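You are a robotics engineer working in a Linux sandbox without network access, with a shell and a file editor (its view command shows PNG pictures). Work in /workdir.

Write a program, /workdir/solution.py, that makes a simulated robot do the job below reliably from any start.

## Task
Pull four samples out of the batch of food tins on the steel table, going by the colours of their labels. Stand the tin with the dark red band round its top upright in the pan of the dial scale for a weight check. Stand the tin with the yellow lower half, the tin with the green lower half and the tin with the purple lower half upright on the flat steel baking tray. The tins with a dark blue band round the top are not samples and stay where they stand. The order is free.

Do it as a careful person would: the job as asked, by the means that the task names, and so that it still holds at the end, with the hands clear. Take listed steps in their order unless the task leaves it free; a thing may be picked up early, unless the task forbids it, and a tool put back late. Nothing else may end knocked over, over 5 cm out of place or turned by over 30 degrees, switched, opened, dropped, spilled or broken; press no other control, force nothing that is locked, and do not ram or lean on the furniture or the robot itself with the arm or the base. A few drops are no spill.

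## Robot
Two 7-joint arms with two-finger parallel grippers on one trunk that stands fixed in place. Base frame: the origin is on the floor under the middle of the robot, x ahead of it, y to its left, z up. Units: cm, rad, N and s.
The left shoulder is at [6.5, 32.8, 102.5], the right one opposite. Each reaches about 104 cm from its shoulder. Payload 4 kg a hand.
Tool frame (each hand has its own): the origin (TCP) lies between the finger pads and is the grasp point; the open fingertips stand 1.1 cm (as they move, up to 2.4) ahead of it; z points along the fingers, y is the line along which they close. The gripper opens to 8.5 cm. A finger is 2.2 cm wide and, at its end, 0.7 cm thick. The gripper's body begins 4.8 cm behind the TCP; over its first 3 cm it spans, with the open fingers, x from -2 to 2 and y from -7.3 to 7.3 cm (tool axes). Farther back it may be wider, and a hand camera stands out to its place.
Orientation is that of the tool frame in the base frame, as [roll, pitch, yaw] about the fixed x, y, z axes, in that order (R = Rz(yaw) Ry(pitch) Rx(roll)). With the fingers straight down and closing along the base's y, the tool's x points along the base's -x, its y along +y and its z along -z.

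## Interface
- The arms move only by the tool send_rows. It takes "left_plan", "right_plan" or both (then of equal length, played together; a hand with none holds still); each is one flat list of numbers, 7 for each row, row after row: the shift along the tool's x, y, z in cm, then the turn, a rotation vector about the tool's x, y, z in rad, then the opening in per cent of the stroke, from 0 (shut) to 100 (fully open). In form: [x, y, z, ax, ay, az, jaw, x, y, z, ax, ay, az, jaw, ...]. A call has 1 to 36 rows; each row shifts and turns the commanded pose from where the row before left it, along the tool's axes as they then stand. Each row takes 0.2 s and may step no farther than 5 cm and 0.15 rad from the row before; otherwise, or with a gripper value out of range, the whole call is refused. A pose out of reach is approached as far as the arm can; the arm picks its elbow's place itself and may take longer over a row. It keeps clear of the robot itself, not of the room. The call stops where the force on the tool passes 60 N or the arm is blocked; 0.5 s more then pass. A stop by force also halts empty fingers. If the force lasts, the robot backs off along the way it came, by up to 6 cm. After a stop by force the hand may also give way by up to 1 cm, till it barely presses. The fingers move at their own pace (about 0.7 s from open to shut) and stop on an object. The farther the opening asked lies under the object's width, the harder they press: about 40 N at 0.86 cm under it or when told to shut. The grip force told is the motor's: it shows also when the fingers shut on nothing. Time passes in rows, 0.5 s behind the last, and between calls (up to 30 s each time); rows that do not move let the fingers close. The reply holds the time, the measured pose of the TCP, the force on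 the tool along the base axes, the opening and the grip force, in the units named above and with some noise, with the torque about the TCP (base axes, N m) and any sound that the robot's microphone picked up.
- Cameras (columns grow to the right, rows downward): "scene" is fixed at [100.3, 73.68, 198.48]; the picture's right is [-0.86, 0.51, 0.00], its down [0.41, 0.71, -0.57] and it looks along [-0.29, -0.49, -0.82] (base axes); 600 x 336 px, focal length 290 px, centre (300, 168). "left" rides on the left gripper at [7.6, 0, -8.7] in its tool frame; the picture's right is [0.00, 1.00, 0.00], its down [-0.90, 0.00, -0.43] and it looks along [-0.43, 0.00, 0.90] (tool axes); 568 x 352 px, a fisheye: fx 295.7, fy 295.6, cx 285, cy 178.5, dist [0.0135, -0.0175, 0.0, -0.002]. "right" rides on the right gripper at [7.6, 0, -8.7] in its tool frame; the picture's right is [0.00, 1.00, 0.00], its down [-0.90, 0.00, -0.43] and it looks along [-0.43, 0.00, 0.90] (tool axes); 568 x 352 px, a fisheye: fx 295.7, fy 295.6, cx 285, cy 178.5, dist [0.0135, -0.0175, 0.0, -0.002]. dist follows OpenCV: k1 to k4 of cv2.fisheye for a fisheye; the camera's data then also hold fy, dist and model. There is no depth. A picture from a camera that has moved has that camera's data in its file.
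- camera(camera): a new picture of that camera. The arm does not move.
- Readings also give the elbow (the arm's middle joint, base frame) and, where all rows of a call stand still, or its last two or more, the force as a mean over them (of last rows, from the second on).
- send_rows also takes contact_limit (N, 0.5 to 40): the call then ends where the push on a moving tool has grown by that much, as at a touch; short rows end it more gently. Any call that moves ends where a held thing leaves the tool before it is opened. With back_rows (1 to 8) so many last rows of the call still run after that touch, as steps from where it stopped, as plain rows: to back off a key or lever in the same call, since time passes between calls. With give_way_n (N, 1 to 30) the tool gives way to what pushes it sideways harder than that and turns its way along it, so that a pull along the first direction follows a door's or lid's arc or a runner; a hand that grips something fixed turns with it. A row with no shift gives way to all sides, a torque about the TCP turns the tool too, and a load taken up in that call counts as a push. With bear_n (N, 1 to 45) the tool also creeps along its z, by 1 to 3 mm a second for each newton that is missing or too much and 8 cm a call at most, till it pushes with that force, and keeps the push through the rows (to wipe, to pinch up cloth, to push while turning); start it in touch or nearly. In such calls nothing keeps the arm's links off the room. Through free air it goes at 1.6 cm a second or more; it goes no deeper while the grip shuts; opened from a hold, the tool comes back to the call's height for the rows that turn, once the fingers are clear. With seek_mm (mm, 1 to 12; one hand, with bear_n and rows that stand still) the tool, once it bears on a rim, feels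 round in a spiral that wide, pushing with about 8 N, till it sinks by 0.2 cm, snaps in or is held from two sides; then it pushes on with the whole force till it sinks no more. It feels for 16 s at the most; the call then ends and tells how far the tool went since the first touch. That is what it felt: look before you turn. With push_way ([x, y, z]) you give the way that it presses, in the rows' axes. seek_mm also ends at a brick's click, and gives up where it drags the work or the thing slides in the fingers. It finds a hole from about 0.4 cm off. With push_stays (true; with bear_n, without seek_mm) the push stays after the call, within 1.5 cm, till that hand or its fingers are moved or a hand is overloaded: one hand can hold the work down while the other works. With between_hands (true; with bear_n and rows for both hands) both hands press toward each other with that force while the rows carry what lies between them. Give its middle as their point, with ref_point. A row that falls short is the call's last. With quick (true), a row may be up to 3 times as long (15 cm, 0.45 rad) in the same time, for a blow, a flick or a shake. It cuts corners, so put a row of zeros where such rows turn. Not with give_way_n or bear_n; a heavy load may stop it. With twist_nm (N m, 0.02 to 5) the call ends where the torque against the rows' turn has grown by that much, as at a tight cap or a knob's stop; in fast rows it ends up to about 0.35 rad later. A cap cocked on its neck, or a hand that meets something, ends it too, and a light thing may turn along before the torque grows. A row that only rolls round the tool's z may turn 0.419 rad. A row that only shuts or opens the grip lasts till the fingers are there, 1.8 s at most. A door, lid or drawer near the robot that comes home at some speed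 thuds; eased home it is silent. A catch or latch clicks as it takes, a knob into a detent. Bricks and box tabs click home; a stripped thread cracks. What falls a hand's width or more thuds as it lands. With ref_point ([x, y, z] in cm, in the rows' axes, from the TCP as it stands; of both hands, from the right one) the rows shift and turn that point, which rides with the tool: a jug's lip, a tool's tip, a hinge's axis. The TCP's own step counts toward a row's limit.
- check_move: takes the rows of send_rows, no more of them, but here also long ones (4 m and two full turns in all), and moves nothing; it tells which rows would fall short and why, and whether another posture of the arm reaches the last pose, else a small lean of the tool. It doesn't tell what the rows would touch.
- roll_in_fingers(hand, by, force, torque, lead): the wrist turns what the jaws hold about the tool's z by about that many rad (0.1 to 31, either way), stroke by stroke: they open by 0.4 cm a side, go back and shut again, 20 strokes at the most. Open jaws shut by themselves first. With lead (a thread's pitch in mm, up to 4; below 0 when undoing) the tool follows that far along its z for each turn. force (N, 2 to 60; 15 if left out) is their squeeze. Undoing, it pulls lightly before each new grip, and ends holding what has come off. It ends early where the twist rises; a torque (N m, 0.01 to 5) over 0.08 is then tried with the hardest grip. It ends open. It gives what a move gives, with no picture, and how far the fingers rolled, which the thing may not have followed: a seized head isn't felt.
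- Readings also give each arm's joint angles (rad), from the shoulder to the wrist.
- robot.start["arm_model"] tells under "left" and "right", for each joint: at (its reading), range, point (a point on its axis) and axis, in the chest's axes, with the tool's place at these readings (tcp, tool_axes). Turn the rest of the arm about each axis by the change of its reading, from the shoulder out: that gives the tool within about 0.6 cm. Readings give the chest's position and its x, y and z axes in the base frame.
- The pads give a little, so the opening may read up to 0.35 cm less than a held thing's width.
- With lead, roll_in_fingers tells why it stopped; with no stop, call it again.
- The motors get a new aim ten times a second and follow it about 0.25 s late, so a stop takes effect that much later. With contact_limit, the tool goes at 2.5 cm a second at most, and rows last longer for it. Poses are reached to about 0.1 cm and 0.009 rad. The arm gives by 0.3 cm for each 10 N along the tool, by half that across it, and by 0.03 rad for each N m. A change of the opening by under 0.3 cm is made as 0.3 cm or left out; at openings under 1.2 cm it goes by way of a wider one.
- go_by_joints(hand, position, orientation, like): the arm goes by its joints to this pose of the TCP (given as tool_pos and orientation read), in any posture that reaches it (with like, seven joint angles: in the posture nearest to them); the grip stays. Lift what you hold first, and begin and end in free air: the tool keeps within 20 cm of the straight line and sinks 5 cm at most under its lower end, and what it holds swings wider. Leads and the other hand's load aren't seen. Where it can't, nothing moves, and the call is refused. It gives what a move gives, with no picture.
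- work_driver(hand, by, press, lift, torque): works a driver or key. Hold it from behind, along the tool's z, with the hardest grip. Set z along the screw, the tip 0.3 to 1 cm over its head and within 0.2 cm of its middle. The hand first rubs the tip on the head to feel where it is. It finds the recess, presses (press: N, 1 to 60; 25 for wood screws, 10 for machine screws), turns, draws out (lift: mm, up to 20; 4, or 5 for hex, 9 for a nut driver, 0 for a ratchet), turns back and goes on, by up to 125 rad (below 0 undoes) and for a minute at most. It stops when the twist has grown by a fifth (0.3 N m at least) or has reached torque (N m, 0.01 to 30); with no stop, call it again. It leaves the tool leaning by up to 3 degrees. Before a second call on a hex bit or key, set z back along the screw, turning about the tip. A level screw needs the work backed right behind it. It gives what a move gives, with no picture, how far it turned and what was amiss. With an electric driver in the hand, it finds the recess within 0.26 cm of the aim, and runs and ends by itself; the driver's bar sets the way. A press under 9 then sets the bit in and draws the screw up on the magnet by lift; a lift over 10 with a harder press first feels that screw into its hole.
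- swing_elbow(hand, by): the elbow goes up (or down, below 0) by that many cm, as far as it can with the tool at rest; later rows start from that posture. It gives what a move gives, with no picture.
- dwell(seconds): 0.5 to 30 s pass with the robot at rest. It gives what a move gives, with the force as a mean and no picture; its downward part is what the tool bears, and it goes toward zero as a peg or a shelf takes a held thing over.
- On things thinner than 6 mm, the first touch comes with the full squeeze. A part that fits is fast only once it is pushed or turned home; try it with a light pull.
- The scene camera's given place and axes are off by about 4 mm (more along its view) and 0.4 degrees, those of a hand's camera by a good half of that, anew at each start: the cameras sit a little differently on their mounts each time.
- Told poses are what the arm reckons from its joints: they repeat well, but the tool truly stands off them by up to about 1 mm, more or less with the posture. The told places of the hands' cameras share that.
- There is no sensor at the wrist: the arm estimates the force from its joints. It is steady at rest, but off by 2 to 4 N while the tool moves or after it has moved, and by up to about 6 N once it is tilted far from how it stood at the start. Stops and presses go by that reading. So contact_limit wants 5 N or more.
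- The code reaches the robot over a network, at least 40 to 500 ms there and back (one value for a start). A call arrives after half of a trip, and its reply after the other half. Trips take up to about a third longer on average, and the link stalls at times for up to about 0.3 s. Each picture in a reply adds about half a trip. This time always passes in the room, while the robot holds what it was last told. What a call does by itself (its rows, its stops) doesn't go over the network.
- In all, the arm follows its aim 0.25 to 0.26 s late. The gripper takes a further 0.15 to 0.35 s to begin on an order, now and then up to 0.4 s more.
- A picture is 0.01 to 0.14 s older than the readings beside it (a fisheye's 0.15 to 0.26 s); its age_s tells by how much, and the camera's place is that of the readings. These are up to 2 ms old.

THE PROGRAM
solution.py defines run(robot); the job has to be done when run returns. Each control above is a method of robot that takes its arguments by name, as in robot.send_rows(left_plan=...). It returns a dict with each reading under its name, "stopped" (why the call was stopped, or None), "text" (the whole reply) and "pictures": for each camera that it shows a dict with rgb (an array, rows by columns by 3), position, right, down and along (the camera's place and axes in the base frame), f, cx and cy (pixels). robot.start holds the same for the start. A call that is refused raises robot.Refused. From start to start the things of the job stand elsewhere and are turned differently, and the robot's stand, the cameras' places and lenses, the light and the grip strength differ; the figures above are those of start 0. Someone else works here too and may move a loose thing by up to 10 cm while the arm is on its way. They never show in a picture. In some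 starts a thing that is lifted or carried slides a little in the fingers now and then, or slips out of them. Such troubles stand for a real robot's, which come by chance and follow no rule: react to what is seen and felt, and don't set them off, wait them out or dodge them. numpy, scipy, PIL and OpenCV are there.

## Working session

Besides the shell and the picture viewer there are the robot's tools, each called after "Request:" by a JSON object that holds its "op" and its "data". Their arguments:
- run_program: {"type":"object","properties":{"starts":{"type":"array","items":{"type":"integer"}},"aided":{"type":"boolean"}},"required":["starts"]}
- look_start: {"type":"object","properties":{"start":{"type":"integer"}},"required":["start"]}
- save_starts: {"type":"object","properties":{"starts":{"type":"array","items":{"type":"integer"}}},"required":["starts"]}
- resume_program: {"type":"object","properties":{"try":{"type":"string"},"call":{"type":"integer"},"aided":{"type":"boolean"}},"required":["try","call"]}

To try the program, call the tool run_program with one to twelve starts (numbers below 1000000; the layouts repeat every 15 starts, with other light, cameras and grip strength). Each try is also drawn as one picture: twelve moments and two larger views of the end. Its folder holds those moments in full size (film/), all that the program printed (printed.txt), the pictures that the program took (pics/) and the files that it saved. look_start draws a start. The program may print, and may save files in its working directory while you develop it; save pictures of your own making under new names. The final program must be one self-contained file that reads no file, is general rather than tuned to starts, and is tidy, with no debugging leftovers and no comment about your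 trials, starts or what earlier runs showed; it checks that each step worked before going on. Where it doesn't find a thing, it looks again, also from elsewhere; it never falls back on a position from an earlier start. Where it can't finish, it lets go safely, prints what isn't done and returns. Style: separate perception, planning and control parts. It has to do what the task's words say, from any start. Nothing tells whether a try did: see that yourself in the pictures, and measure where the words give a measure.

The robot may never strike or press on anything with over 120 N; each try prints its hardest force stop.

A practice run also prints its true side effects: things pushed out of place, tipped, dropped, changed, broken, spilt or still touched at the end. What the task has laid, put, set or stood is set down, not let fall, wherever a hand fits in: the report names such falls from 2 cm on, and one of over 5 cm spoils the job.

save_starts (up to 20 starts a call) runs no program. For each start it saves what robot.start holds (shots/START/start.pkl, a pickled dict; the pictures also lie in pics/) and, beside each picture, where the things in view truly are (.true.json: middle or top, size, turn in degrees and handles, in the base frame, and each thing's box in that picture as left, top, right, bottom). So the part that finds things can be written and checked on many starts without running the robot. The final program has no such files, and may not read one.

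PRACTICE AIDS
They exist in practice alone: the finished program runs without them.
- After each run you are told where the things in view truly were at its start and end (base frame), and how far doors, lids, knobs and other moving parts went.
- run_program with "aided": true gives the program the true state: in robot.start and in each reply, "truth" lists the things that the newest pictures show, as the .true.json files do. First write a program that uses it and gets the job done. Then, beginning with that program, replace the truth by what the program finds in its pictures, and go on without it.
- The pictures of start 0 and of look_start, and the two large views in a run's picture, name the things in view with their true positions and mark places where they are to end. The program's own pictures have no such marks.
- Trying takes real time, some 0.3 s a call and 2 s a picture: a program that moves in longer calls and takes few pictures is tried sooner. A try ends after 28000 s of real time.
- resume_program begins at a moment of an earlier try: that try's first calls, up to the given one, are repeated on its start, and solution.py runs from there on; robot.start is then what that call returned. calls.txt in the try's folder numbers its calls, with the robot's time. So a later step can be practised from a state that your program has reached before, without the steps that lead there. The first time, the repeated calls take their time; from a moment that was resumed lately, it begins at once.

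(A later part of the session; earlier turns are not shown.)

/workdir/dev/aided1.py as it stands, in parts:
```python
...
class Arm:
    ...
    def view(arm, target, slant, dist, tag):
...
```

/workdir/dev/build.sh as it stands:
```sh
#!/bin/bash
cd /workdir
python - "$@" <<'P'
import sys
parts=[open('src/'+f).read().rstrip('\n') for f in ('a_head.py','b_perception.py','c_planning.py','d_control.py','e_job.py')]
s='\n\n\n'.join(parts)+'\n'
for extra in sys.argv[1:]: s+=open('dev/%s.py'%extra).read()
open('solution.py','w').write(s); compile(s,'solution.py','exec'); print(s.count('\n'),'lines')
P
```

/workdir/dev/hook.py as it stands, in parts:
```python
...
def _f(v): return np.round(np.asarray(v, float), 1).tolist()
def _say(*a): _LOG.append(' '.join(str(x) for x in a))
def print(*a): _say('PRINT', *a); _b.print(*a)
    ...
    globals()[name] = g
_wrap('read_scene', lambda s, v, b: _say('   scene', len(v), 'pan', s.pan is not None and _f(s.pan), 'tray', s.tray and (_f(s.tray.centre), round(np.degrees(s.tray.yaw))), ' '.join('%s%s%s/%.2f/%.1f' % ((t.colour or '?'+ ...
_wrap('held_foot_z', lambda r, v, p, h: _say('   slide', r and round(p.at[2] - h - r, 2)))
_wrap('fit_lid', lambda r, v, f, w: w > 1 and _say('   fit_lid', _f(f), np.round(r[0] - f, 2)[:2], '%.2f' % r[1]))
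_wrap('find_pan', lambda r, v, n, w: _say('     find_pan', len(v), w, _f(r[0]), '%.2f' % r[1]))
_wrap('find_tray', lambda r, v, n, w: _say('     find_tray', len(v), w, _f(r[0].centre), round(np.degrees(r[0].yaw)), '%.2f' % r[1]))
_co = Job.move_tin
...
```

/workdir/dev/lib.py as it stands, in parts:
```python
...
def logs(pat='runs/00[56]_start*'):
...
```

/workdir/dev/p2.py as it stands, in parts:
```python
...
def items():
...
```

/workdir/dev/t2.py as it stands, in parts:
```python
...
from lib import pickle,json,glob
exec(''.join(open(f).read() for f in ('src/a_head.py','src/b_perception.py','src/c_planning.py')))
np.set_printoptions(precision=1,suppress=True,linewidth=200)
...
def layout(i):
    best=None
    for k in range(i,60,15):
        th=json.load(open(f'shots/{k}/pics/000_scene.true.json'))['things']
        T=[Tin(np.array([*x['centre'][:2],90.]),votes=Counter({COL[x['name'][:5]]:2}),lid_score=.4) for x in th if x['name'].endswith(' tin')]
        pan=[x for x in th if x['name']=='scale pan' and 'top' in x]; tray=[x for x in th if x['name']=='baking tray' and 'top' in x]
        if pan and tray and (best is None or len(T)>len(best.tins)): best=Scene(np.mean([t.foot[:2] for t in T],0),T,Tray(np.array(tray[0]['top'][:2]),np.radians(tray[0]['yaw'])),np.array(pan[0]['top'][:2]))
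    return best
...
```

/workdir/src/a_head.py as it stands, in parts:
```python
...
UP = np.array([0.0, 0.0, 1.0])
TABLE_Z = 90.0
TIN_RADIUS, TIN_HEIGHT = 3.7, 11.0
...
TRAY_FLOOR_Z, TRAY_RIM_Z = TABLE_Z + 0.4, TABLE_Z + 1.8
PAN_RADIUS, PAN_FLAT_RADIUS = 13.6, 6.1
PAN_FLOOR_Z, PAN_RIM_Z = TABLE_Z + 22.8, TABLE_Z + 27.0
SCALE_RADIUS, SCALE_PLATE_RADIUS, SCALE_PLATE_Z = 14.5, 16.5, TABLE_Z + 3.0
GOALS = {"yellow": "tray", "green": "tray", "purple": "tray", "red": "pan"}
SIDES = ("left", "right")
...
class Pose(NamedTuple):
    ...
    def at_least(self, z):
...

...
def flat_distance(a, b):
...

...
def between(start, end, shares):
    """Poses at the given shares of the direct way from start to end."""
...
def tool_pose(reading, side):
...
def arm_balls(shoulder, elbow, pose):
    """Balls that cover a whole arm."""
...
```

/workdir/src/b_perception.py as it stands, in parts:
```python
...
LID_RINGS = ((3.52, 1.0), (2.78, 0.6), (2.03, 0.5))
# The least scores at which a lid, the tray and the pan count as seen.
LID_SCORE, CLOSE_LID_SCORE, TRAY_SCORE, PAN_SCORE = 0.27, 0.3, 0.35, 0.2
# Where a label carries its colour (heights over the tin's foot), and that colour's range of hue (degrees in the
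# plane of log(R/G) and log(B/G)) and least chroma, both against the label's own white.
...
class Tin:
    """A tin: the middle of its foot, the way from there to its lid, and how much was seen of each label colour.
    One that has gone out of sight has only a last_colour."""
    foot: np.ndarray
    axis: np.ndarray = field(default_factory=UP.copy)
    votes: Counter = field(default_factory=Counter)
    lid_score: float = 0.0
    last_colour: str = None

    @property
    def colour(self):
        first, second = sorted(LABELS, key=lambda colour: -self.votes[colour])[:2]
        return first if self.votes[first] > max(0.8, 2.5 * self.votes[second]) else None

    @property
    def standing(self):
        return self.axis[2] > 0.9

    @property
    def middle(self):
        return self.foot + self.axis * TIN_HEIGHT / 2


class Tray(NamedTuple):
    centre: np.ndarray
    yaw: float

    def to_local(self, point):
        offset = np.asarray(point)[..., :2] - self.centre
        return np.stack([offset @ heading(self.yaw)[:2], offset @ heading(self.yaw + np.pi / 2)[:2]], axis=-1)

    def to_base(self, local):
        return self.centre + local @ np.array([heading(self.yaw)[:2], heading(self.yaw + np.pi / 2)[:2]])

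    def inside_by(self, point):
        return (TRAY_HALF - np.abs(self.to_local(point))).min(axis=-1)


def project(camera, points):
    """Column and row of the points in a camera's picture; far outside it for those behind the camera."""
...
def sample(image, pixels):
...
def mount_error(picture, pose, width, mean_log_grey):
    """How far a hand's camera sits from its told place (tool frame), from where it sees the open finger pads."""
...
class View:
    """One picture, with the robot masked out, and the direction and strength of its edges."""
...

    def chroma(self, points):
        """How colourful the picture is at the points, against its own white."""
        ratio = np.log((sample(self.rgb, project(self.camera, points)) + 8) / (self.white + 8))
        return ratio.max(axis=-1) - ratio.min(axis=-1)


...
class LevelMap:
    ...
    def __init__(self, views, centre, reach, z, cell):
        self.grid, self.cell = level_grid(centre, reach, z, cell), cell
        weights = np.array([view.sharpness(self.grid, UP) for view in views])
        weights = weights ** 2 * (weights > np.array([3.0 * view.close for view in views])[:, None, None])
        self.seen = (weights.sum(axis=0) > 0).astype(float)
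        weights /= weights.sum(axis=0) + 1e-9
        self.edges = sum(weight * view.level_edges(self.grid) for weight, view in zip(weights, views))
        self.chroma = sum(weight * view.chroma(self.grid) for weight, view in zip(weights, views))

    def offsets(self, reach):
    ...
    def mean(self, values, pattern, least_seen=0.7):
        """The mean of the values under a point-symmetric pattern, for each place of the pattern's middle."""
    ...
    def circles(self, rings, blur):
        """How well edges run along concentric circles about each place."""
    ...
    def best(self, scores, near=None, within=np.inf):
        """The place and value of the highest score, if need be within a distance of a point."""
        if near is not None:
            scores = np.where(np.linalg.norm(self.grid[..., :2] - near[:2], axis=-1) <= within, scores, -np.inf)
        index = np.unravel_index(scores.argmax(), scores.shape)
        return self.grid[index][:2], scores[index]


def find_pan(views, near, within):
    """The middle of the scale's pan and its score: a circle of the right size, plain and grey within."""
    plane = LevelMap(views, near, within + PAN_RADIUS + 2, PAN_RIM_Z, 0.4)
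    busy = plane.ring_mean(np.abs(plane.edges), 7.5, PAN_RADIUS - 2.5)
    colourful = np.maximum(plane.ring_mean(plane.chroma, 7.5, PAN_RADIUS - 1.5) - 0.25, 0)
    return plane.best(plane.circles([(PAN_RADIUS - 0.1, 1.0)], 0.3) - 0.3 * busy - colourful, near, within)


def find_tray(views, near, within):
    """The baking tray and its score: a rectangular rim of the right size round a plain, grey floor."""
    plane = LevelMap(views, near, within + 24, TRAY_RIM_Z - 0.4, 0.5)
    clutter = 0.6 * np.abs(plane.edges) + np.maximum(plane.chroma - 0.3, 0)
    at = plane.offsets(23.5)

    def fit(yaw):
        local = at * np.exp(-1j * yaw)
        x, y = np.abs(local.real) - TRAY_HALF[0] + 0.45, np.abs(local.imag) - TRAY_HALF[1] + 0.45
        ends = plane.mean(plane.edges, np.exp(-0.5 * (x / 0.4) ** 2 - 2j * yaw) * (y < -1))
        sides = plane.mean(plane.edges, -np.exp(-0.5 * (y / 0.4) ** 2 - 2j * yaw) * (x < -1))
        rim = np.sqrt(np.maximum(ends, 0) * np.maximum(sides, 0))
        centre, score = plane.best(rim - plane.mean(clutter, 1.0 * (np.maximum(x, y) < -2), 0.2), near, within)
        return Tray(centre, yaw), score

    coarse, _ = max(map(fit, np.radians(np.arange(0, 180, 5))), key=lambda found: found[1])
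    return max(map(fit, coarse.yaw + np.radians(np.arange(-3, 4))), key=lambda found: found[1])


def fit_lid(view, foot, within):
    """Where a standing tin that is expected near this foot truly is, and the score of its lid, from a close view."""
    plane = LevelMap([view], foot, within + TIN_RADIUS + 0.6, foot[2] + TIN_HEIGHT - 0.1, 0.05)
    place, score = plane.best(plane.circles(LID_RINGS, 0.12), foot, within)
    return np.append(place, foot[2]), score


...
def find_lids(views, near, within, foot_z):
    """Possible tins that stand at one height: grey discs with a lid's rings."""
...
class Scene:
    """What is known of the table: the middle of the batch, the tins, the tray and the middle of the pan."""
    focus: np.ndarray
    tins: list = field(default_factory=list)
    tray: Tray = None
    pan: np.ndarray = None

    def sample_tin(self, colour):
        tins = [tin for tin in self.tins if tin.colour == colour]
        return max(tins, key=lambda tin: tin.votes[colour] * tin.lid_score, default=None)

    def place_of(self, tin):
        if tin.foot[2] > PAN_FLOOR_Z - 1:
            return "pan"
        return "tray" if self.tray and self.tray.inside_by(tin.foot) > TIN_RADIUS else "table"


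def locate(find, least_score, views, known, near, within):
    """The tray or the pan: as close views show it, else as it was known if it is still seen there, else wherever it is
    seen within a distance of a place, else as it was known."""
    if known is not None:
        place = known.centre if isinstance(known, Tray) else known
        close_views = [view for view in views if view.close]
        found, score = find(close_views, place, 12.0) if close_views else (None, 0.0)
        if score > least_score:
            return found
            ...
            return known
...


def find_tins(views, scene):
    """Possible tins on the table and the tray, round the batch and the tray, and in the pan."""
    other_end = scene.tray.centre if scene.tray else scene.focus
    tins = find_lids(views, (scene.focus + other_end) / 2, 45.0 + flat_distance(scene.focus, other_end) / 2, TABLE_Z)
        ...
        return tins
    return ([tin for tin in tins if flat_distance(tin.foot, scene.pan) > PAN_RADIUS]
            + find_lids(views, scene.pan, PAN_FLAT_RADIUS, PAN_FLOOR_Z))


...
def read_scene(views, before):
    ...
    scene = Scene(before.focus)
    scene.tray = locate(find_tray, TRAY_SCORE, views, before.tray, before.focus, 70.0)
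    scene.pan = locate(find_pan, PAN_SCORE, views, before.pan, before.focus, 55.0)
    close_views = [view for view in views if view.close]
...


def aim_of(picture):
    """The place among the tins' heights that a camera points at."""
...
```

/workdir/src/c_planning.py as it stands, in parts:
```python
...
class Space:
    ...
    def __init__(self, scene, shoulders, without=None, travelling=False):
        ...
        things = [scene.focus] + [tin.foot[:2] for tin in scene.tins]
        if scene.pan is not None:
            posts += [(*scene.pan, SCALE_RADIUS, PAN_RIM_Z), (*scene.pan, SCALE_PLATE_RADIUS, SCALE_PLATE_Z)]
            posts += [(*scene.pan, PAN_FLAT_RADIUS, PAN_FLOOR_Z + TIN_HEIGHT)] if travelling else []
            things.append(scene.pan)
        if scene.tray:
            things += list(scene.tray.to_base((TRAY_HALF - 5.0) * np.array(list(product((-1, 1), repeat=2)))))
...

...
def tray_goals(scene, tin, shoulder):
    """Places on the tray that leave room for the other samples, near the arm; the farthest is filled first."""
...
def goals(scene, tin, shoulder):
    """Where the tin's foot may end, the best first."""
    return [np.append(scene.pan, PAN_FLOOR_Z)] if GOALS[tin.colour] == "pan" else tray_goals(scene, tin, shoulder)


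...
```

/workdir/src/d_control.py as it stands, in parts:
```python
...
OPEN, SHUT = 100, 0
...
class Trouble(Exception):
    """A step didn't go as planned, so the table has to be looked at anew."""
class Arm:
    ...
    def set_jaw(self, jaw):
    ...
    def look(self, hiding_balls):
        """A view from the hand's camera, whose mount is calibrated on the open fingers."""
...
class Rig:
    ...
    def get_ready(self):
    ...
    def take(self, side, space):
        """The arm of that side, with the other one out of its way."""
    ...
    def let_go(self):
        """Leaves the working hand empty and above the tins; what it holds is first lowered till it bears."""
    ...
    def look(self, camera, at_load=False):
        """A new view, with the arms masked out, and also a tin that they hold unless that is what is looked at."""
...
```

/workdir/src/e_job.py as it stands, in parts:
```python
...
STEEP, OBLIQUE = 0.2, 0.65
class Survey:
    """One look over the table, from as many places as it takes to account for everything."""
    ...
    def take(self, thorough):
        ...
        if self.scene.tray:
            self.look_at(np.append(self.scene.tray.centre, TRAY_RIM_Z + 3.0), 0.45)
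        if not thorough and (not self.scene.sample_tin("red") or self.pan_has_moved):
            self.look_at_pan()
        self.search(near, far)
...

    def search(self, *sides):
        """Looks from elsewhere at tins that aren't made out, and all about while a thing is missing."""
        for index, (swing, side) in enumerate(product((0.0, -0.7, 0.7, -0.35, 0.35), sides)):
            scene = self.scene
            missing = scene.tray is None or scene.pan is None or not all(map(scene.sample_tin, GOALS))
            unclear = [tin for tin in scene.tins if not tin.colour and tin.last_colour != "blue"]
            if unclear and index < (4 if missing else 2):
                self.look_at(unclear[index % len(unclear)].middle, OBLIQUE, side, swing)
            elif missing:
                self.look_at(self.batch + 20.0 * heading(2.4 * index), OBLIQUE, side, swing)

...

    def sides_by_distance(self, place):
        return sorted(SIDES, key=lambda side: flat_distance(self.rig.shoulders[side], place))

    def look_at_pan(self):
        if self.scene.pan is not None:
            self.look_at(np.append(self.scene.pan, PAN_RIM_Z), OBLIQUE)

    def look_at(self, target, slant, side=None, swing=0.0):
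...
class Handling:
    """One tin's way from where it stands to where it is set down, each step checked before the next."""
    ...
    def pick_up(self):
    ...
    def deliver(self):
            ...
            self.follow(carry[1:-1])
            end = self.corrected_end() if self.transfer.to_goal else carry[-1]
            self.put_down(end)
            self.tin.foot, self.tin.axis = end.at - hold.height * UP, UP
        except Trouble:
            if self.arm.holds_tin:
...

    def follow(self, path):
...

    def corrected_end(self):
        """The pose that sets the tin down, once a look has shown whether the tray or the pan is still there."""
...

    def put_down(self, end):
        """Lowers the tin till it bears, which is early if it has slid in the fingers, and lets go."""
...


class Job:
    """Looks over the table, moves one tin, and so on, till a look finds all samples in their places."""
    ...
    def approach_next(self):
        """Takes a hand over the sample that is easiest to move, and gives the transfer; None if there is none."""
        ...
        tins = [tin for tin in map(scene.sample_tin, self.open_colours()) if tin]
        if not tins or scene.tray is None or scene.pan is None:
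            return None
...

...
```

```bash
cd /workdir; for r in 009_start2 010_start106; do echo == $r; grep -B6 -A8 -E "find_tray [0-9]+ 2.5 .* -?0.0[0-9]$" runs/$r/log.txt | grep -v " send\| go_b" | cut -c1-150; done; grep -h "find_tray [0-9]* 70" runs/0[01][09]_start*/log.txt | awk '{print $4,$5,$6,$7}' | sort | uniq -c | sort -k2 | awk '{printf "%s; ", $0}' | tr -s ' ' | cut -c1-2500
```

```text
== 009_start2
   scene 2 pan [79.8, -22.2] tray ([-3.8, -6.8], 82) gre[45.1, 2.6]/0.47/1.0 red[62.6, -5.7]/0.41/1.0 pur[52.1, -13.2]/0.40/1.3 blu[37.3, -11.9]/0.40/
  #62 pic14 right look_at
     find_tray 2 12.0 [2.7, 3.2] 114 0.03
     find_tray 3 2.5 [-1.3, -6.8] 88 0.03
     find_tray 3 70.0 [77.9, 22.6] 135 0.54
     find_pan 2 12.0 [72.2, -13.0] 0.02
     find_pan 3 2.5 [79.4, -22.6] 0.30
   scene 3 pan [79.8, -22.2] tray ([77.9, 22.6], 135) gre[44.9, 2.6]/0.47/2.0 red[62.4, -5.7]/0.42/1.0 blu[36.7, -12.9]/0.42/2.3 blu[45.9, -21.4]/0.39
TRANSFER green left True cost 1.1 tilt 30 [44.9, 2.6, 98.3] [[44.9, 2.6, 105.1], [75.1, 17.6, 98.7]]
== 010_start106
     find_pan 1 12.0 [68.9, -20.2] 0.03
     find_pan 2 2.5 [79.7, -15.4] 0.38
   scene 2 pan [79.7, -15.0] tray ([23.8, 32.4], 90) gre[74.7, 24.8]/0.47/2.3 pur[66.7, 33.8]/0.41/2.3 red[65.2, 4.1]/0.41/1.9 yel[78.2, 36.6]/0.40/2.
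  #115 pic32 left look_at
     find_tray 2 12.0 [31.3, 41.4] 45 0.04
     find_tray 3 2.5 [23.3, 31.9] 23 -0.03
     find_tray 3 70.0 [78.0, 29.7] 135 0.46
     find_pan 2 12.0 [68.9, -20.2] 0.03
     find_pan 3 2.5 [79.7, -15.4] 0.38
   scene 3 pan [79.7, -15.0] tray ([78.0, 29.7], 135) gre[75.2, 25.2]/0.48/3.8 pur[66.5, 33.7]/0.42/3.4 red[65.2, 3.9]/0.41/1.9 yel[78.2, 36.7]/0.39/2
  #118 pic33 left look_at
     find_tray 3 12.0 [77.5, 29.7] 135 0.46
     find_pan 3 12.0 [79.7, -14.2] 0.22
 1 [-3.8, -6.8] 82 0.36; 1 [18.0, 37.9] 91 0.33; 1 [18.1, 37.7] 91 0.35; 1 [18.1, 37.8] 91 0.43; 2 [18.2, 37.7] 91 0.34; 1 [19.1, 36.0] 90 0.32; 1 [23.0, 30.2] 90 0.40; 1 [23.3, 30.6] 91 0.40; 1 [23.8, 32.4] 90 0.50; 1 [33.0, 77.6] 0 0.67; 1 [34.3, 77.5] 0 0.33; 1 [34.4, 77.3] 0 0.28; 1 [34.5, 77.2] -1 0.31; 1 [34.6, 76.7] 177 0.36; 1 [34.6, 77.3] -1 0.66; 1 [76.8, 22.7] 135 0.33; 1 [76.9, 30.0] 135 0.67; 1 [76.9, 31.4] 134 0.23; 1 [76.9, 31.5] 134 0.25; 1 [77.0, 31.8] 135 0.61; 1 [77.1, 31.4] 135 0.25; 1 [77.2, 22.8] 134 0.34; 1 [77.2, 23.2] 135 0.70; 1 [77.4, 31.7] 137 0.32; 1 [77.7, 29.0] 134 0.63; 1 [77.9, 22.6] 135 0.54; 1 [78.0, 29.7] 135 0.46; 1 [78.0, 37.3] 134 0.64; 1 [78.1, 29.2] 135 0.46; 1 [78.1, 29.4] 134 0.46; 1 [78.2, 23.6] 135 0.67; 2 [78.3, 30.1] 134 0.31; 1 [78.4, 25.7] 49 0.65; 1 [78.4, 29.6] 135 0.66; 1 [78.4, 30.3] 134 0.31; 1 [78.5, 30.3] 135 0.70; 1 [78.6, 29.9] 135 0.67; 1 [78.8, 37.9] 135 0.66; 1 [78.9, 29.7] 134 0.65; 1 [81.8, 34.8] 135 0.68; 1 [83.6, 26.7] 134 0.66; 1 [87.5, 41.7] 47 0.67; 1 [87.6, 44.1] 48 0.62; 1 [87.6, 44.2] 48 0.47; 1 [87.9, 44.0] 48 0.37; 1 [9.0, 37.7] 89 0.28; 
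```

```bash
cd /workdir; cp -r src dev/src_010; python - <<'P'
import re
def sub(f, a, b, n=1):
    s=open(f).read(); assert s.count(a)>=1, (f,a); assert n==0 or s.count(a)==n, (f,a,s.count(a)); open(f,'w').write(s.replace(a,b))
B,C,D,E='src/b_perception.py','src/c_planning.py','src/d_control.py','src/e_job.py'
sub(B,'''# The least scores at which a lid, the tray and the pan count as seen.
LID_SCORE, CLOSE_LID_SCORE, TRAY_SCORE, PAN_SCORE = 0.27, 0.3, 0.35, 0.2
''','''# The least scores at which a shape is worth a closer look, counts as a lid with no label read, and counts as seen.
FAINT_SCORE, LID_SCORE, CLEAR_SCORE = 0.14, 0.27, 0.3
''')
sub(B,'CLOSE_LID_SCORE','CLEAR_SCORE',0); sub(E,'CLOSE_LID_SCORE','CLEAR_SCORE',0)
sub(B,'''class Tray(NamedTuple):
    centre: np.ndarray
    yaw: float

''','''class Pan(NamedTuple):
    """The scale's pan: the middle of its rim, and its score in close views once these have confirmed it."""
    centre: np.ndarray
    confirmed: float = 0.0


class Tray(NamedTuple):
    """The baking tray: the middle of its rim, its turn, and its score in close views once these have confirmed it."""
    centre: np.ndarray
    yaw: float
    confirmed: float = 0.0

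''')
sub(B,"offset = np.asarray(point)[..., :2] - self.centre\n","offset = np.asarray(point)[..., :2] - self.centre[:2]\n")
sub(B,"return self.centre + local @","return self.centre[:2] + local @")
sub(B,'''    def chroma(self, points):
        """How colourful the picture is at the points, against its own white."""
        ratio = np.log((sample(self.rgb, project(self.camera, points)) + 8) / (self.white + 8))
        return ratio.max(axis=-1) - ratio.min(axis=-1)
''','''    def shades(self, points):
        """The logarithms of red, green and blue at the points, against the picture's own white."""
        return np.log((sample(self.rgb, project(self.camera, points)) + 8) / (self.white + 8))
''')
sub(B,'''        self.chroma = sum(weight * view.chroma(self.grid) for weight, view in zip(weights, views))
''','''        shades = np.array([view.shades(self.grid) for view in views])
        self.chroma = (weights * np.ptp(shades, axis=-1)).sum(axis=0)
        self.dark = (weights * (shades.mean(axis=-1) < -1.2)).sum(axis=0)
''')
sub(B,"return self.grid[index][:2], scores[index]","return self.grid[index], scores[index]")
sub(B,'''    """The middle of the scale's pan and its score:''','''    """The scale's pan and its score:''')
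sub(B,'''    return plane.best(plane.circles([(PAN_RADIUS - 0.1, 1.0)], 0.3) - 0.3 * busy - colourful, near, within)
''','''    centre, score = plane.best(plane.circles([(PAN_RADIUS - 0.1, 1.0)], 0.3) - 0.3 * busy - colourful, near, within)
    return Pan(centre), score
''')
sub(B,"round a plain, grey floor","round a plain, light grey floor")
sub(B,"clutter = 0.6 * np.abs(plane.edges) + np.maximum(plane.chroma - 0.3, 0)","clutter = 0.6 * np.abs(plane.edges) + np.maximum(plane.chroma - 0.3, 0) + plane.dark")
sub(B,"return np.append(place, foot[2]), score","return np.append(place[:2], foot[2]), score")
sub(B,"    pan: np.ndarray = None\n","    pan: Pan = None\n")
sub(B,'the tins, the tray and the middle of the pan."""','the tins, the tray and the pan."""')
sub(B,'''    def sample_tin(self, colour):''','''    @property
    def goals_confirmed(self):
        return all(goal and goal.confirmed for goal in (self.tray, self.pan))

    def sample_tin(self, colour):''')
s=open(B).read(); i=s.index('def locate('); j=s.index('def find_tins(')
open(B,'w').write(s[:i]+'''def locate(find, views, known, near, within):
    """The tray or the pan. It is sought within a distance of a place till close views confirm it. From then on it is
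    only followed where it is clearly seen to have been moved."""
    close_views = [view for view in views if view.close]
    if known and close_views:
        found, score = find(close_views, known.centre, 12.0)
        if score > CLEAR_SCORE:
            better = score > known.confirmed or flat_distance(found.centre, known.centre) > 1.5
            return found._replace(confirmed=score) if better else known
    if known and known.confirmed:
        found, score = find(views, known.centre, 12.0)
        return found if score > CLEAR_SCORE and flat_distance(found.centre, known.centre) > 3.0 else known
    found, score = find(views, near, within)
    return found if score > FAINT_SCORE else known


'''+s[j:])
sub(B,"other_end = scene.tray.centre if","other_end = scene.tray.centre[:2] if")
sub(B,'''flat_distance(tin.foot, scene.pan) > PAN_RADIUS]
            + find_lids(views, scene.pan, PAN''','''flat_distance(tin.foot, scene.pan.centre) > PAN_RADIUS]
            + find_lids(views, scene.pan.centre, PAN''')
sub(B,"locate(find_tray, TRAY_SCORE, views","locate(find_tray, views"); sub(B,"locate(find_pan, PAN_SCORE, views","locate(find_pan, views")
sub(C,'''        if scene.pan is not None:
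            posts += [(*scene.pan, SCALE_RADIUS, PAN_RIM_Z), (*scene.pan, SCALE_PLATE_RADIUS, SCALE_PLATE_Z)]
            posts += [(*scene.pan, PAN_FLAT_RADIUS, PAN_FLOOR_Z + TIN_HEIGHT)] if travelling else []
            things.append(scene.pan)
''','''        if scene.pan:
            scale = scene.pan.centre[:2]
            posts += [(*scale, SCALE_RADIUS, PAN_RIM_Z), (*scale, SCALE_PLATE_RADIUS, SCALE_PLATE_Z)]
            posts += [(*scale, PAN_FLAT_RADIUS, PAN_FLOOR_Z + TIN_HEIGHT)] if travelling else []
            things.append(scale)
''')
sub(C,'''    return [np.append(scene.pan, PAN_FLOOR_Z)] if GOALS[tin.colour] == "pan" else tray_goals(scene, tin, shoulder)
''','''    if GOALS[tin.colour] == "pan":
        return [np.append(scene.pan.centre[:2], PAN_FLOOR_Z)]
    return tray_goals(scene, tin, shoulder)
''')
sub(E,'''            self.look_at(np.append(self.scene.tray.centre, TRAY_RIM_Z + 3.0), 0.45)
        if not thorough and (not self.scene.sample_tin("red") or self.pan_has_moved):
''','''            self.look_at(self.scene.tray.centre + 3.0 * UP, 0.45)
        if not thorough and not self.scene.sample_tin("red"):
''')
sub(E,'''        """Looks from elsewhere at tins that aren't made out, and all about while a thing is missing."""''','''        """Looks from elsewhere at things that aren't made out, and all about while one is missing."""''')
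sub(E,'''            missing = scene.tray is None or scene.pan is None or not all(map(scene.sample_tin, GOALS))
            unclear = [tin for tin in scene.tins if not tin.colour and tin.last_colour != "blue"]
            if unclear and index < (4 if missing else 2):
                self.look_at(unclear[index % len(unclear)].middle, OBLIQUE, side, swing)
''','''            missing = not scene.goals_confirmed or not all(map(scene.sample_tin, GOALS))
            unclear = [goal.centre for goal in (scene.tray, scene.pan) if goal and not goal.confirmed]
            unclear += [tin.middle for tin in scene.tins if not tin.colour and tin.last_colour != "blue"]
            if unclear and index < (4 if missing else 2):
                self.look_at(unclear[index % len(unclear)], OBLIQUE, side, swing)
''')
s=open(E).read(); i=s.index('    @property\n    def pan_has_moved'); j=s.index('    def sides_by_distance'); open(E,'w').write(s[:i]+s[j:])
sub(E,'''        if self.scene.pan is not None:
            self.look_at(np.append(self.scene.pan, PAN_RIM_Z), OBLIQUE)''','''        if self.scene.pan:
            self.look_at(self.scene.pan.centre, OBLIQUE)''')
s=open(E).read(); i=s.index('    def corrected_end'); j=s.index('    def put_down')
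open(E,'w').write(s[:i]+'''    def check_goal(self):
        """Makes sure by a new look that the tray or the pan is still where the tin is to be set down."""
        goal = GOALS[self.tin.colour]
        find, known = (find_pan, self.scene.pan) if goal == "pan" else (find_tray, self.scene.tray)
        seen = locate(find, [self.rig.look("scene"), self.rig.look(self.arm.side)], known, known.centre, 12.0)
        if flat_distance(seen.centre, known.centre) > 2.0:
            raise Trouble(f"the {goal} isn't where it was")

'''+s[j:])
sub(E,'''            end = self.corrected_end() if self.transfer.to_goal else carry[-1]
            self.put_down(end)
            self.tin.foot, self.tin.axis = end.at - hold.height * UP, UP
''','''            if self.transfer.to_goal:
                self.check_goal()
            self.put_down(carry[-1])
            self.tin.foot, self.tin.axis = carry[-1].at - hold.height * UP, UP
''')
sub(E,"if not tins or scene.tray is None or scene.pan is None:","if not tins or not scene.goals_confirmed:")
sub('dev/hook.py',"s.pan is not None and _f(s.pan)","s.pan and (_f(s.pan.centre[:2]), '%.2f' % s.pan.confirmed)")
sub('dev/hook.py',"(_f(s.tray.centre), round(np.degrees(s.tray.yaw)))","(_f(s.tray.centre[:2]), round(np.degrees(s.tray.yaw)), '%.2f' % s.tray.confirmed)")
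sub('dev/hook.py',"_say('     find_pan', len(v), w, _f(r[0])","_say('     find_pan', len(v), w, _f(r[0].centre[:2])")
sub('dev/hook.py',"_f(r[0].centre), round(np.degrees(r[0].yaw))","_f(r[0].centre[:2]), round(np.degrees(r[0].yaw))")
sub('dev/t2.py',"Tray(np.array(tray[0]['top'][:2]),np.radians(tray[0]['yaw'])),np.array(pan[0]['top'][:2]))","Tray(np.array(tray[0]['top']),np.radians(tray[0]['yaw']),.6),Pan(np.array(pan[0]['top']),.4))")
P
grep -n "scene.pan\|tray.centre" src/*.py | cut -c1-170; cat dev/q2.py | head -40; python -c "
import pickle
L=pickle.load(open('runs/009_start2/log.pkl','rb')); print(L[0]['truth'][:3]); print(L[0]['reading'].keys())" | cut -c1-1500
```

```text
src/b_perception.py:343:    other_end = scene.tray.centre[:2] if scene.tray else scene.focus
src/b_perception.py:345:    if scene.pan is None:
src/b_perception.py:347:    return ([tin for tin in tins if flat_distance(tin.foot, scene.pan.centre) > PAN_RADIUS]
src/b_perception.py:348:            + find_lids(views, scene.pan.centre, PAN_FLAT_RADIUS, PAN_FLOOR_Z))
src/b_perception.py:374:    scene.pan = locate(find_pan, views, before.pan, before.focus, 55.0)
src/c_planning.py:45:        if scene.pan:
src/c_planning.py:46:            scale = scene.pan.centre[:2]
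src/c_planning.py:225:        return [np.append(scene.pan.centre[:2], PAN_FLOOR_Z)]
src/e_job.py:25:            self.look_at(self.scene.tray.centre + 3.0 * UP, 0.45)
src/e_job.py:36:            unclear = [goal.centre for goal in (scene.tray, scene.pan) if goal and not goal.confirmed]
src/e_job.py:51:        if self.scene.pan:
src/e_job.py:52:            self.look_at(self.scene.pan.centre, OBLIQUE)
src/e_job.py:60:                known = Scene(self.scene.focus, self.before.tins, self.scene.tray, self.scene.pan)
src/e_job.py:129:        find, known = (find_pan, self.scene.pan) if goal == "pan" else (find_tray, self.scene.tray)
import sys; sys.path.insert(0,'dev')
from lib import *
for i in range(45):
    s=pickle.load(open(f'shots/{i}/start.pkl','rb')); th=json.load(open(f'shots/{i}/pics/000_scene.true.json'))['things']
    c=s['pictures']['scene']; p=np.array(c['position']);a=np.array(c['along']); hit=p+a*(97-p[2])/a[2]
    T=np.array([x['centre'] for x in th if x['name'].endswith(' tin')])
    if i<15: print(i,'axis',hit[:2].round(),'tins',T.mean(0)[:2].round(),'pan',[x['top'][:2] for x in th if x['name']=='scale pan' and 'top' in x],'tray',[(x['top'][:2],x['yaw']) for x in th if x['name']=='baking tray' and 'top' in x], np.round(s['left_tool_pos']),np.round(s['right_tool_pos']),np.round(s['left_joint angles'],1),np.round(s['right_joint angles'],1))
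    else: print(i,hit[:2].round(),end='; ')
print(s['arm_model']['left']['range'])
[{'name': 'peach halves tin', 'centre': [63.1, -6.3, 95.5], 'size': [7.4, 7.4, 11.0], 'yaw': 108.0, 'tilt': 0, 'foot_top_z': [90.0, 101.0]}, {'name': 'scale pan', 'top': [80.2, -21.9, 112.8], 'size': [12.2, 12.2], 'yaw': 135.0}, {'name': 'sweetcorn tin', 'centre': [56.4, 6.6, 95.5], 'size': [7.4, 7.4, 11.0], 'yaw': -140.0, 'tilt': 0, 'foot_top_z': [90.0, 101.0]}]
dict_keys(['stopped', 't', 'left_tool_pos', 'left_orientation', 'left_wrist_force', 'left_torque', 'left_width', 'left_grasp_force', 'left_joint angles', 'left_elbow', 'right_tool_pos', 'right_orientation', 'right_wrist_force', 'right_torque', 'right_width', 'right_grasp_force', 'right_joint angles', 'right_elbow', 'chest position', 'chest axes'])
```

```bash
cd /workdir; cat > dev/replay.py <<'P'
import sys,time; sys.path.insert(0,'dev')
from lib import pickle,json,glob
exec(''.join(open(f).read() for f in ('src/a_head.py','src/b_perception.py','src/c_planning.py')))
np.set_printoptions(precision=1,suppress=True,linewidth=200)
SH={'left':np.array([6.5,32.8,102.5]),'right':np.array([6.5,-32.8,102.5])}
def views_of(d):
    L=pickle.load(open(d+'/log.pkl','rb')); logs={s:[] for s in SIDES}; err={s:np.zeros(3) for s in SIDES}; out=[]
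    for e in L:
        r=e['reading']; (h,c),=e['pictures'].items()
        balls=[arm_balls(SH[s],np.array(r[s+'_elbow']),tool_pose(r,s)) for s in SIDES]
        if e['tag']!='slide': balls+=[np.append(tool_pose(r,s).at-k*UP,TIN_RADIUS+.9) for s in SIDES if abs(r[s+'_width']-7.4)<.7 for k in (-1,2,5,8)]
        if h!='scene':
            p=tool_pose(r,h)
            if r[h+'_width']>8.3:
                logs[h].append(np.log(c['rgb'].mean(axis=2,dtype=np.float32)+20)); err[h]=mount_error(c,p,r[h+'_width'],np.mean(logs[h],axis=0))
            c=dict(c,position=c['position']+p.axes@err[h])
        out.append((e['tag'],View(c,np.vstack(balls)),e))
    return out
if __name__=='__main__':
  for d in sorted(sum((glob.glob('runs/'+p) for p in sys.argv[1:]),[])):
    V=views_of(d); focus=aim_of(V[0][1].camera); tray=pan=None; views=[]; seen=[]; pair=[]
    for tag,v,e in V:
        if tag in('__init__','look_at'):
            views=[v] if tag=='__init__' else views+[v]
            t,p=locate(find_tray,views,tray,focus,70.),locate(find_pan,views,pan,focus,55.)
            if t is not tray: seen.append('T%s%.2f'%(t.centre[:2],t.confirmed) if t else 'T-')
            if p is not pan: seen.append('P%s%.2f'%(p.centre[:2],p.confirmed) if p else 'P-')
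            tray,pan=t,p
        elif tag in('corrected_end','check_goal'):
            pair.append(v)
            if len(pair)==2:
                f,k=(find_pan,pan) if tool_pose(e['reading'],list(e['pictures'])[0]).at[2]>125 else (find_tray,tray)
                s=f(pair,k.centre,12.); seen.append('c%.1f(%.1f/%.2f)'%(flat_distance(locate(f,pair,k,k.centre,12.).centre,k.centre),flat_distance(s[0].centre,k.centre),s[1])); pair=[]
    print(d[5:],' '.join(seen),flush=True)
P
(python dev/replay.py '009*' '010_start10[345]' > dev/o1.txt 2>&1 &  python dev/replay.py '010_start10[6-9]' '010_start11*' > dev/o2.txt 2>&1; wait); cat dev/o1.txt dev/o2.txt | sed -E 's/\[ */[/g; s/  +/ /g'
```

```text
009_start0 T[87.5 41.7]0.00 P[82.8 -12.7]0.00 T[87.5 41.7]0.00 P[82.8 -12.3]0.00 T[87.5 41.7]0.00 P[83.6 -11.1]0.39 T[87. 42.2]0.43 T[87. 42.2]0.46 T[87. 42.2]0.68 T[87. 42.2]0.68 c0.0(0.5/0.56) c0.0(0.7/0.39) c0.0(0.7/0.44) c0.0(1.8/0.46) P[83.6 -11.1]0.44
009_start1 T[78.5 30.3]0.00 P[80.4 -15.6]0.00 T[78. 29.8]0.00 P[80.4 -15.6]0.00 T[78. 29.8]0.00 P[80. -14.8]0.39 T[78. 29.8]0.00 T[78. 29.8]0.00 P[80. -14.8]0.40 T[78. 29.8]0.59 T[78. 29.3]0.60 c0.0(0.7/0.56) c0.0(1.1/0.40) c0.0(0.7/0.41) c0.0(0.9/0.34) P[80. -14.8]0.43
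009_start10 T[77. 31.8]0.00 P[79.5 -13.3]0.00 T[77. 31.3]0.00 P[79.5 -13.7]0.00 T[77. 31.3]0.00 P[79.9 -14.9]0.41 T[77. 31.3]0.00 T[77. 30.8]0.00 P[79.9 -14.9]0.41 T[78. 29.8]0.64 T[78. 29.8]0.65 c0.0(1.1/0.55) c0.0(1.0/0.39) c0.0(1.8/0.31) c0.0(1.6/0.38) P[79.5 -14.9]0.44
009_start2 T[77.2 23.2]0.00 P[79.4 -22.6]0.00 T[77.2 23.2]0.00 P[79.4 -22.6]0.00 T[77.2 23.2]0.00 P[79.8 -22.2]0.39 T[77.2 23.2]0.00 P[79.8 -22.2]0.39 T[78.2 22.2]0.39 T[78.2 22.7]0.69 T[78.2 22.7]0.69 c0.0(1.1/0.61) c0.0(1.0/0.43) c0.0(0.7/0.43) c0.0(0.6/0.38) P[79.8 -22.2]0.43
009_start6 T[78. 37.3]0.00 P[79.9 -8. ]0.00 T[78.5 36.3]0.39 P[79.9 -8. ]0.00 T[78.5 36.3]0.40 P[79.9 -7.6]0.41 P[79.9 -7.6]0.41 T[78.5 36.3]0.47 P[79.9 -7.6]0.42 T[78. 36.8]0.66 T[78. 36.8]0.66 c0.0(1.0/0.56) c0.0(0.5/0.43) c0.0(0.5/0.41) c0.0(0.4/0.54) P[79.9 -7.6]0.43
009_start8 T[33. 77.6]0.00 P[65.7 47.5]0.00 T[33. 77.6]0.00 P[65.7 47.5]0.00 T[33. 77.6]0.00 P[66.9 46.3]0.41 T[33. 77.6]0.00 T[34. 76.1]0.65 T[34. 76.1]0.70 T[34. 76.1]0.71 T[34. 76.1]0.71 c0.0(1.1/0.54) c0.0(1.6/0.39) c0.0(1.6/0.40) c0.0(0.8/0.23) P[66.9 46.3]0.44
010_start103 T[78.4 29.6]0.00 P[79.6 -15.6]0.00 T[78.4 29.6]0.00 P[79.6 -15.6]0.00 T[78.4 29.6]0.00 P[80. -14.8]0.44 T[77.9 29.6]0.54 T[77.9 29.6]0.58 T[77.9 29.6]0.67 c0.0(1.0/0.60) c0.0(0.0/0.40) c0.0(0.5/0.39) c0.0(0.9/0.42) P[79.6 -14.8]0.46
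010_start104 T[81.8 34.8]0.00 P[83.7 -10.4]0.00 T[81.8 34.8]0.00 P[83.7 -10.4]0.00 T[81.8 32.8]0.31 P[83.7 -11.6]0.39 T[81.8 32.8]0.42 T[81.3 33.3]0.66 c0.0(1.1/0.56) c0.0(1.1/0.42) c0.0(1.1/0.45) c0.0(1.6/0.48) P[83.3 -11.6]0.49
010_start105 T[87.6 44.1]0.00 P[83.9 -10.3]0.00 T[87.6 44.1]0.00 P[83.9 -10.3]0.00 T[87.6 44.1]0.00 P[83.5 -11.5]0.41 T[87.1 42.1]0.41 P[83.5 -11.5]0.41 T[87.1 42.1]0.48 T[87.1 42.1]0.71 T[87.1 42.1]0.72 c0.0(1.0/0.54) c0.0(1.0/0.35) c0.0(1.6/0.30) c0.0(1.6/0.50) P[83.1 -11.5]0.47
010_start106 T[78.9 29.7]0.00 P[79.7 -15.4]0.00 T[77.9 29.7]0.39 P[79.7 -15.4]0.00 T[77.9 29.2]0.48 P[79.7 -15. ]0.48 T[77.9 29.7]0.67 T[77.9 29.7]0.67 c0.0(1.0/0.57) c0.0(0.5/0.42) c0.0(0.5/0.41) c0.0(0.4/0.36)
010_start107 T[78.2 23.6]0.00 P[80.8 -21.9]0.00 T[77.7 22.6]0.37 P[80.8 -21.9]0.00 T[77.7 22.6]0.50 P[80. -21.9]0.46 P[80. -21.9]0.46 T[77.7 22.6]0.53 T[77.7 22.6]0.67 c0.0(1.1/0.59) c0.0(1.1/0.46) c0.0(0.7/0.50) c0.0(0.8/0.42) P[79.6 -21.9]0.47
010_start108 T[78.4 25.7]0.00 P[80.5 -22.1]0.00 T[77.4 25.2]0.32 P[80.5 -22.5]0.00 T[77.9 25.2]0.39 P[79.7 -22.1]0.42 T[77.4 25.7]0.47 P[79.7 -22.1]0.42 T[77.4 25.7]0.59 P[79.7 -22.1]0.42 T[77.4 25.7]0.70 P[79.7 -22.1]0.42 T[77.4 25.7]0.70 P[79.7 -22.1]0.42 c0.0(0.5/0.56) c0.0(0.5/0.44) c0.0(0.5/0.41) c0.0(0.8/0.50) P[79.7 -22.1]0.45
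010_start109 T[77.7 29. ]0.00 P[79.7 -16.4]0.00 T[78.2 29.5]0.31 P[79.7 -16.4]0.00 T[78.2 29.5]0.40 P[80.1 -14.8]0.41 T[78.2 29.5]0.40 P[80.1 -14.8]0.41 T[78.2 29.5]0.45 P[80.1 -14.8]0.42 T[77.7 30. ]0.65 T[77.7 30. ]0.65 T[77.7 30. ]0.65 T[77.7 30. ]0.67 T[77.7 30. ]0.68 T[77.7 30. ]0.68 c0.0(0.5/0.49) T[85.2 29.5]0.37 T[78.2 30. ]0.58 T[77.7 30. ]0.59 c0.0(0.5/0.42) c0.0(1.0/0.40) T[85.2 29.5]0.32 T[77.7 30. ]0.43 T[77.7 30. ]0.44 c0.0(1.3/0.51)
010_start110 T[78.6 29.9]0.00 P[79.5 -15.2]0.00 T[78.1 29.4]0.38 P[79.5 -15.2]0.00 T[78.1 29.4]0.49 P[79.9 -14.8]0.45 T[78.1 29.4]0.49 T[78.1 29.4]0.50 T[77.6 29.9]0.63 c0.0(0.7/0.61) c0.0(1.1/0.45) c0.0(1.0/0.38) c0.0(0.6/0.33) P[79.5 -15.2]0.47
010_start111 T[78.8 37.9]0.00 P[80.3 -6.7]0.00 T[77.8 36.4]0.38 P[80.3 -6.7]0.00 T[78.3 36.4]0.49 P[79.9 -7.9]0.44 T[77.8 36.4]0.50 P[79.9 -7.9]0.44 T[78.3 36.4]0.66 T[78.3 36.4]0.66 c1.6(1.5/0.63) c0.0(1.5/0.44) c0.0(1.0/0.38) c0.0(1.3/0.45) P[79.9 -7.9]0.46
010_start112 T[76.9 30. ]0.00 P[79.2 -15.3]0.00 T[76.9 30. ]0.00 P[79.6 -14.5]0.00 T[77.4 30. ]0.00 P[79.6 -14.9]0.45 T[77.4 30. ]0.00 T[77.9 29.5]0.39 P[79.6 -14.9]0.46 T[77.9 30. ]0.67 T[77.9 30. ]0.67 T[77.9 30. ]0.68 c0.0(0.5/0.54) c0.0(0.5/0.41) c0.0(0.5/0.37) c0.0(0.0/0.42) P[79.6 -14.9]0.48
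010_start113 T[34.6 77.3]0.00 P[66.7 47.2]0.00 T[34.6 77.3]0.00 P[66.7 47.2]0.00 T[34.6 77.3]0.00 P[66.7 46.4]0.44 T[34.6 77.3]0.00 P[66.7 46.4]0.44 T[33.6 75.8]0.64 c0.0(1.0/0.52) c0.0(1.0/0.31) c0.0(1.4/0.30) T[39.1 80.8]0.33 T[34.1 75.8]0.41 c0.0(0.4/0.34)
010_start114 T[83.6 26.7]0.00 P[84.9 -19. ]0.00 T[81.1 26.2]0.40 P[84.9 -19. ]0.00 T[81.1 25.7]0.51 P[83.3 -18.6]0.43 T[81.1 25.7]0.52 P[83.3 -18.6]0.43 T[81.1 25.7]0.52 P[83.3 -18.6]0.43 T[81.1 25.7]0.65 c0.0(1.8/0.44) c0.0(1.1/0.39) c0.0(1.6/0.35) c0.0(1.6/0.46) P[83.3 -18.6]0.44
```

```bash
cd /workdir; cat > dev/ed.py <<'P'
B,C,D,E,A='src/b_perception.py','src/c_planning.py','src/d_control.py','src/e_job.py','src/a_head.py'
def sub(f, a, b, n=1):
    s=open(f).read(); assert s.count(a)>=1, (f,a); assert n==0 or s.count(a)==n, (f,a,s.count(a)); open(f,'w').write(s.replace(a,b))
def cut(f, a, b, new):
    s=open(f).read(); i=s.index(a); j=s.index(b,i) if b else len(s); open(f,'w').write(s[:i]+new+s[j:])
P
python - <<'P'
import sys; sys.path.insert(0,'dev')
from ed import *
cut(B,'def locate(','def find_tins(','''def locate(find, views, known, near, within):
    """The tray or the pan. It is sought within a distance of a place till close views confirm it. From then on it is
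    only sought near there, and given a new place where it is seen better or is clearly seen to have been moved."""
    settled = known is not None and known.confirmed
    found, score = find(views, known.centre, 12.0) if settled else find(views, near, within)
    if score < (CLEAR_SCORE if settled else FAINT_SCORE):
        return known
    close_views = [view for view in views if view.close]
    closer, close_score = find(close_views, found.centre, 3.0) if close_views else (None, 0.0)
    if close_score > CLEAR_SCORE:
        found = closer._replace(confirmed=close_score)
    if settled and found.confirmed < known.confirmed:
        return found if flat_distance(found.centre, known.centre) > (2.0 if found.confirmed else 3.0) else known
    return found


''')
P
(python dev/replay.py '009*' '010_start10[345]' > dev/o1.txt 2>&1 &  python dev/replay.py '010_start10[6-9]' '010_start11*' > dev/o2.txt 2>&1; wait); cat dev/o1.txt dev/o2.txt | sed -E 's/\[ */[/g; s/  +/ /g; s/[TP]\[[^]]*\]0.00 //g; s/\([^)]*\)//g' | python -c "
import sys,re
for l in sys.stdin:
    out=[];last={}
    for tok in re.findall(r'[TP]\[[^]]*\][0-9.]*|\S+',l):
        k=tok.split(']')[0]
        if tok[0] in 'TP' and last.get(tok[0])==k: continue
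        last[tok[0]]=k; out.append(tok)
    print(' '.join(out))"
```

```text
009_start0 P[83.6 -11.1]0.39 T[87. 42.2]0.43 c0.0 c0.0 c0.0 c0.0
009_start1 P[80. -14.8]0.39 T[78. 29.8]0.59 T[78. 29.3]0.60 c0.0 c0.0 c0.0 c0.0
009_start10 P[79.9 -14.9]0.41 T[78. 29.8]0.64 c0.0 c0.0 c0.0 c0.0 P[79.5 -14.9]0.44
009_start2 P[79.8 -22.2]0.39 T[78.2 22.2]0.39 T[78.2 22.7]0.69 c0.0 c0.0 c0.0 c0.0
009_start6 T[78.5 36.3]0.39 P[79.9 -7.6]0.41 T[78. 36.8]0.66 c0.0 c0.0 c0.0 c0.0
009_start8 P[66.9 46.3]0.41 T[34. 76.1]0.65 c0.0 c0.0 c0.0 c0.0
010_start103 P[80. -14.8]0.44 T[77.9 29.6]0.54 c0.0 c0.0 c0.0 c0.0 P[79.6 -14.8]0.46
010_start104 T[81.8 32.8]0.31 P[83.7 -11.6]0.39 T[81.3 33.3]0.66 c0.0 c0.0 c0.0 c0.0 P[83.3 -11.6]0.49
010_start105 P[83.5 -11.5]0.41 T[87.1 42.1]0.41 c0.0 c0.0 c0.0 c0.0 P[83.1 -11.5]0.47
010_start106 T[77.9 29.7]0.39 T[77.9 29.2]0.48 P[79.7 -15. ]0.48 T[77.9 29.7]0.67 c0.0 c0.0 c0.0 c0.0
010_start107 T[77.7 22.6]0.37 P[80. -21.9]0.46 c0.0 c0.0 c0.0 c0.0 P[79.6 -21.9]0.47
010_start108 T[77.4 25.2]0.32 T[77.9 25.2]0.39 P[79.7 -22.1]0.42 T[77.4 25.7]0.47 c0.0 c0.0 c0.0 c0.0
010_start109 T[78.2 29.5]0.31 P[80.1 -14.8]0.41 T[77.7 30. ]0.65 c0.0 c0.0 c0.0 c0.0
010_start110 T[78.1 29.4]0.38 P[79.9 -14.8]0.45 T[77.6 29.9]0.63 c0.0 c0.0 c0.0 c0.0 P[79.5 -15.2]0.47
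010_start111 T[77.8 36.4]0.38 T[78.3 36.4]0.49 P[79.9 -7.9]0.44 T[77.8 36.4]0.50 T[78.3 36.4]0.66 c0.0 c0.0 c0.0 c0.0
010_start112 P[79.6 -14.9]0.45 T[77.9 29.5]0.39 T[77.9 30. ]0.67 c0.0 c0.0 c0.0 c0.0
010_start113 P[66.7 46.4]0.44 T[33.6 75.8]0.64 c0.0 c0.0 c0.0 c0.0
010_start114 T[81.1 26.2]0.40 T[81.1 25.7]0.51 P[83.3 -18.6]0.43 c0.0 c0.0 c0.0 c0.0
```

```bash
cd /workdir; cat > dev/drops.py <<'P'


def _drop_run(robot):
    job = Job(robot); rig = job.rig; rig.get_ready()
    rng = np.random.default_rng(int(robot.start['pictures']['scene']['position'][0] * 100))
    done = set()
    def show(tag):
        robot.dwell(seconds=3)
        T = robot.camera(camera='scene')['truth']
        print(tag, [(t['name'][:5], t['centre'], t['tilt'], t['yaw']) for t in T if t['name'].endswith(' tin') and (t['tilt'] > 3 or t['name'][:5] == NAME[colour])])
    NAME = {'red': 'peach', 'yellow': 'sweet', 'green': 'garde', 'purple': 'black'}
    for mode in ('high', 'trayrim', 'rim', 'slope'):
        job.scene = scene = Survey(rig, job.scene).take(thorough=not job.scene.tins)
        for c in GOALS: GOALS[c] = 'tray' if mode == 'trayrim' else 'pan'
        job.open_colours = lambda: [c for c in GOALS if c not in done]
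        tr = job.approach_next()
        if not tr: print('none', mode); continue
        h = Handling(rig, scene, tr); colour = tr.tin.colour
        try:
            h.pick_up(); a, b = tr.carry[-3], tr.carry[-2]
            line = between(a, b, np.linspace(0, 1, 100))
            if mode == 'high': p = a
            elif mode == 'trayrim': p = min(line, key=lambda p: abs(scene.tray.inside_by(p.at) - rng.uniform(-1.5, 1.5)))
            else:
                r = 14.3 if mode == 'rim' else 9.5
                p = min(line, key=lambda p: abs(flat_distance(p.at, b.at) - r))
            h.follow([h.trail[0].at_least(tr.carry[0].at[2])] + tr.carry[1:-2] + [p])
            h.arm.set_jaw(OPEN); done.add(colour); tr.tin.foot = np.append(p.at[:2], TABLE_Z)
            show('%s %s %s' % (mode, colour, _f(p.at)))
        except Trouble as t: print(mode, t)
        rig.let_go()
    Survey(rig, job.scene).take(thorough=True)
_run = _drop_run
P
dev/build.sh hook drops
```

```text
1238 lines
```

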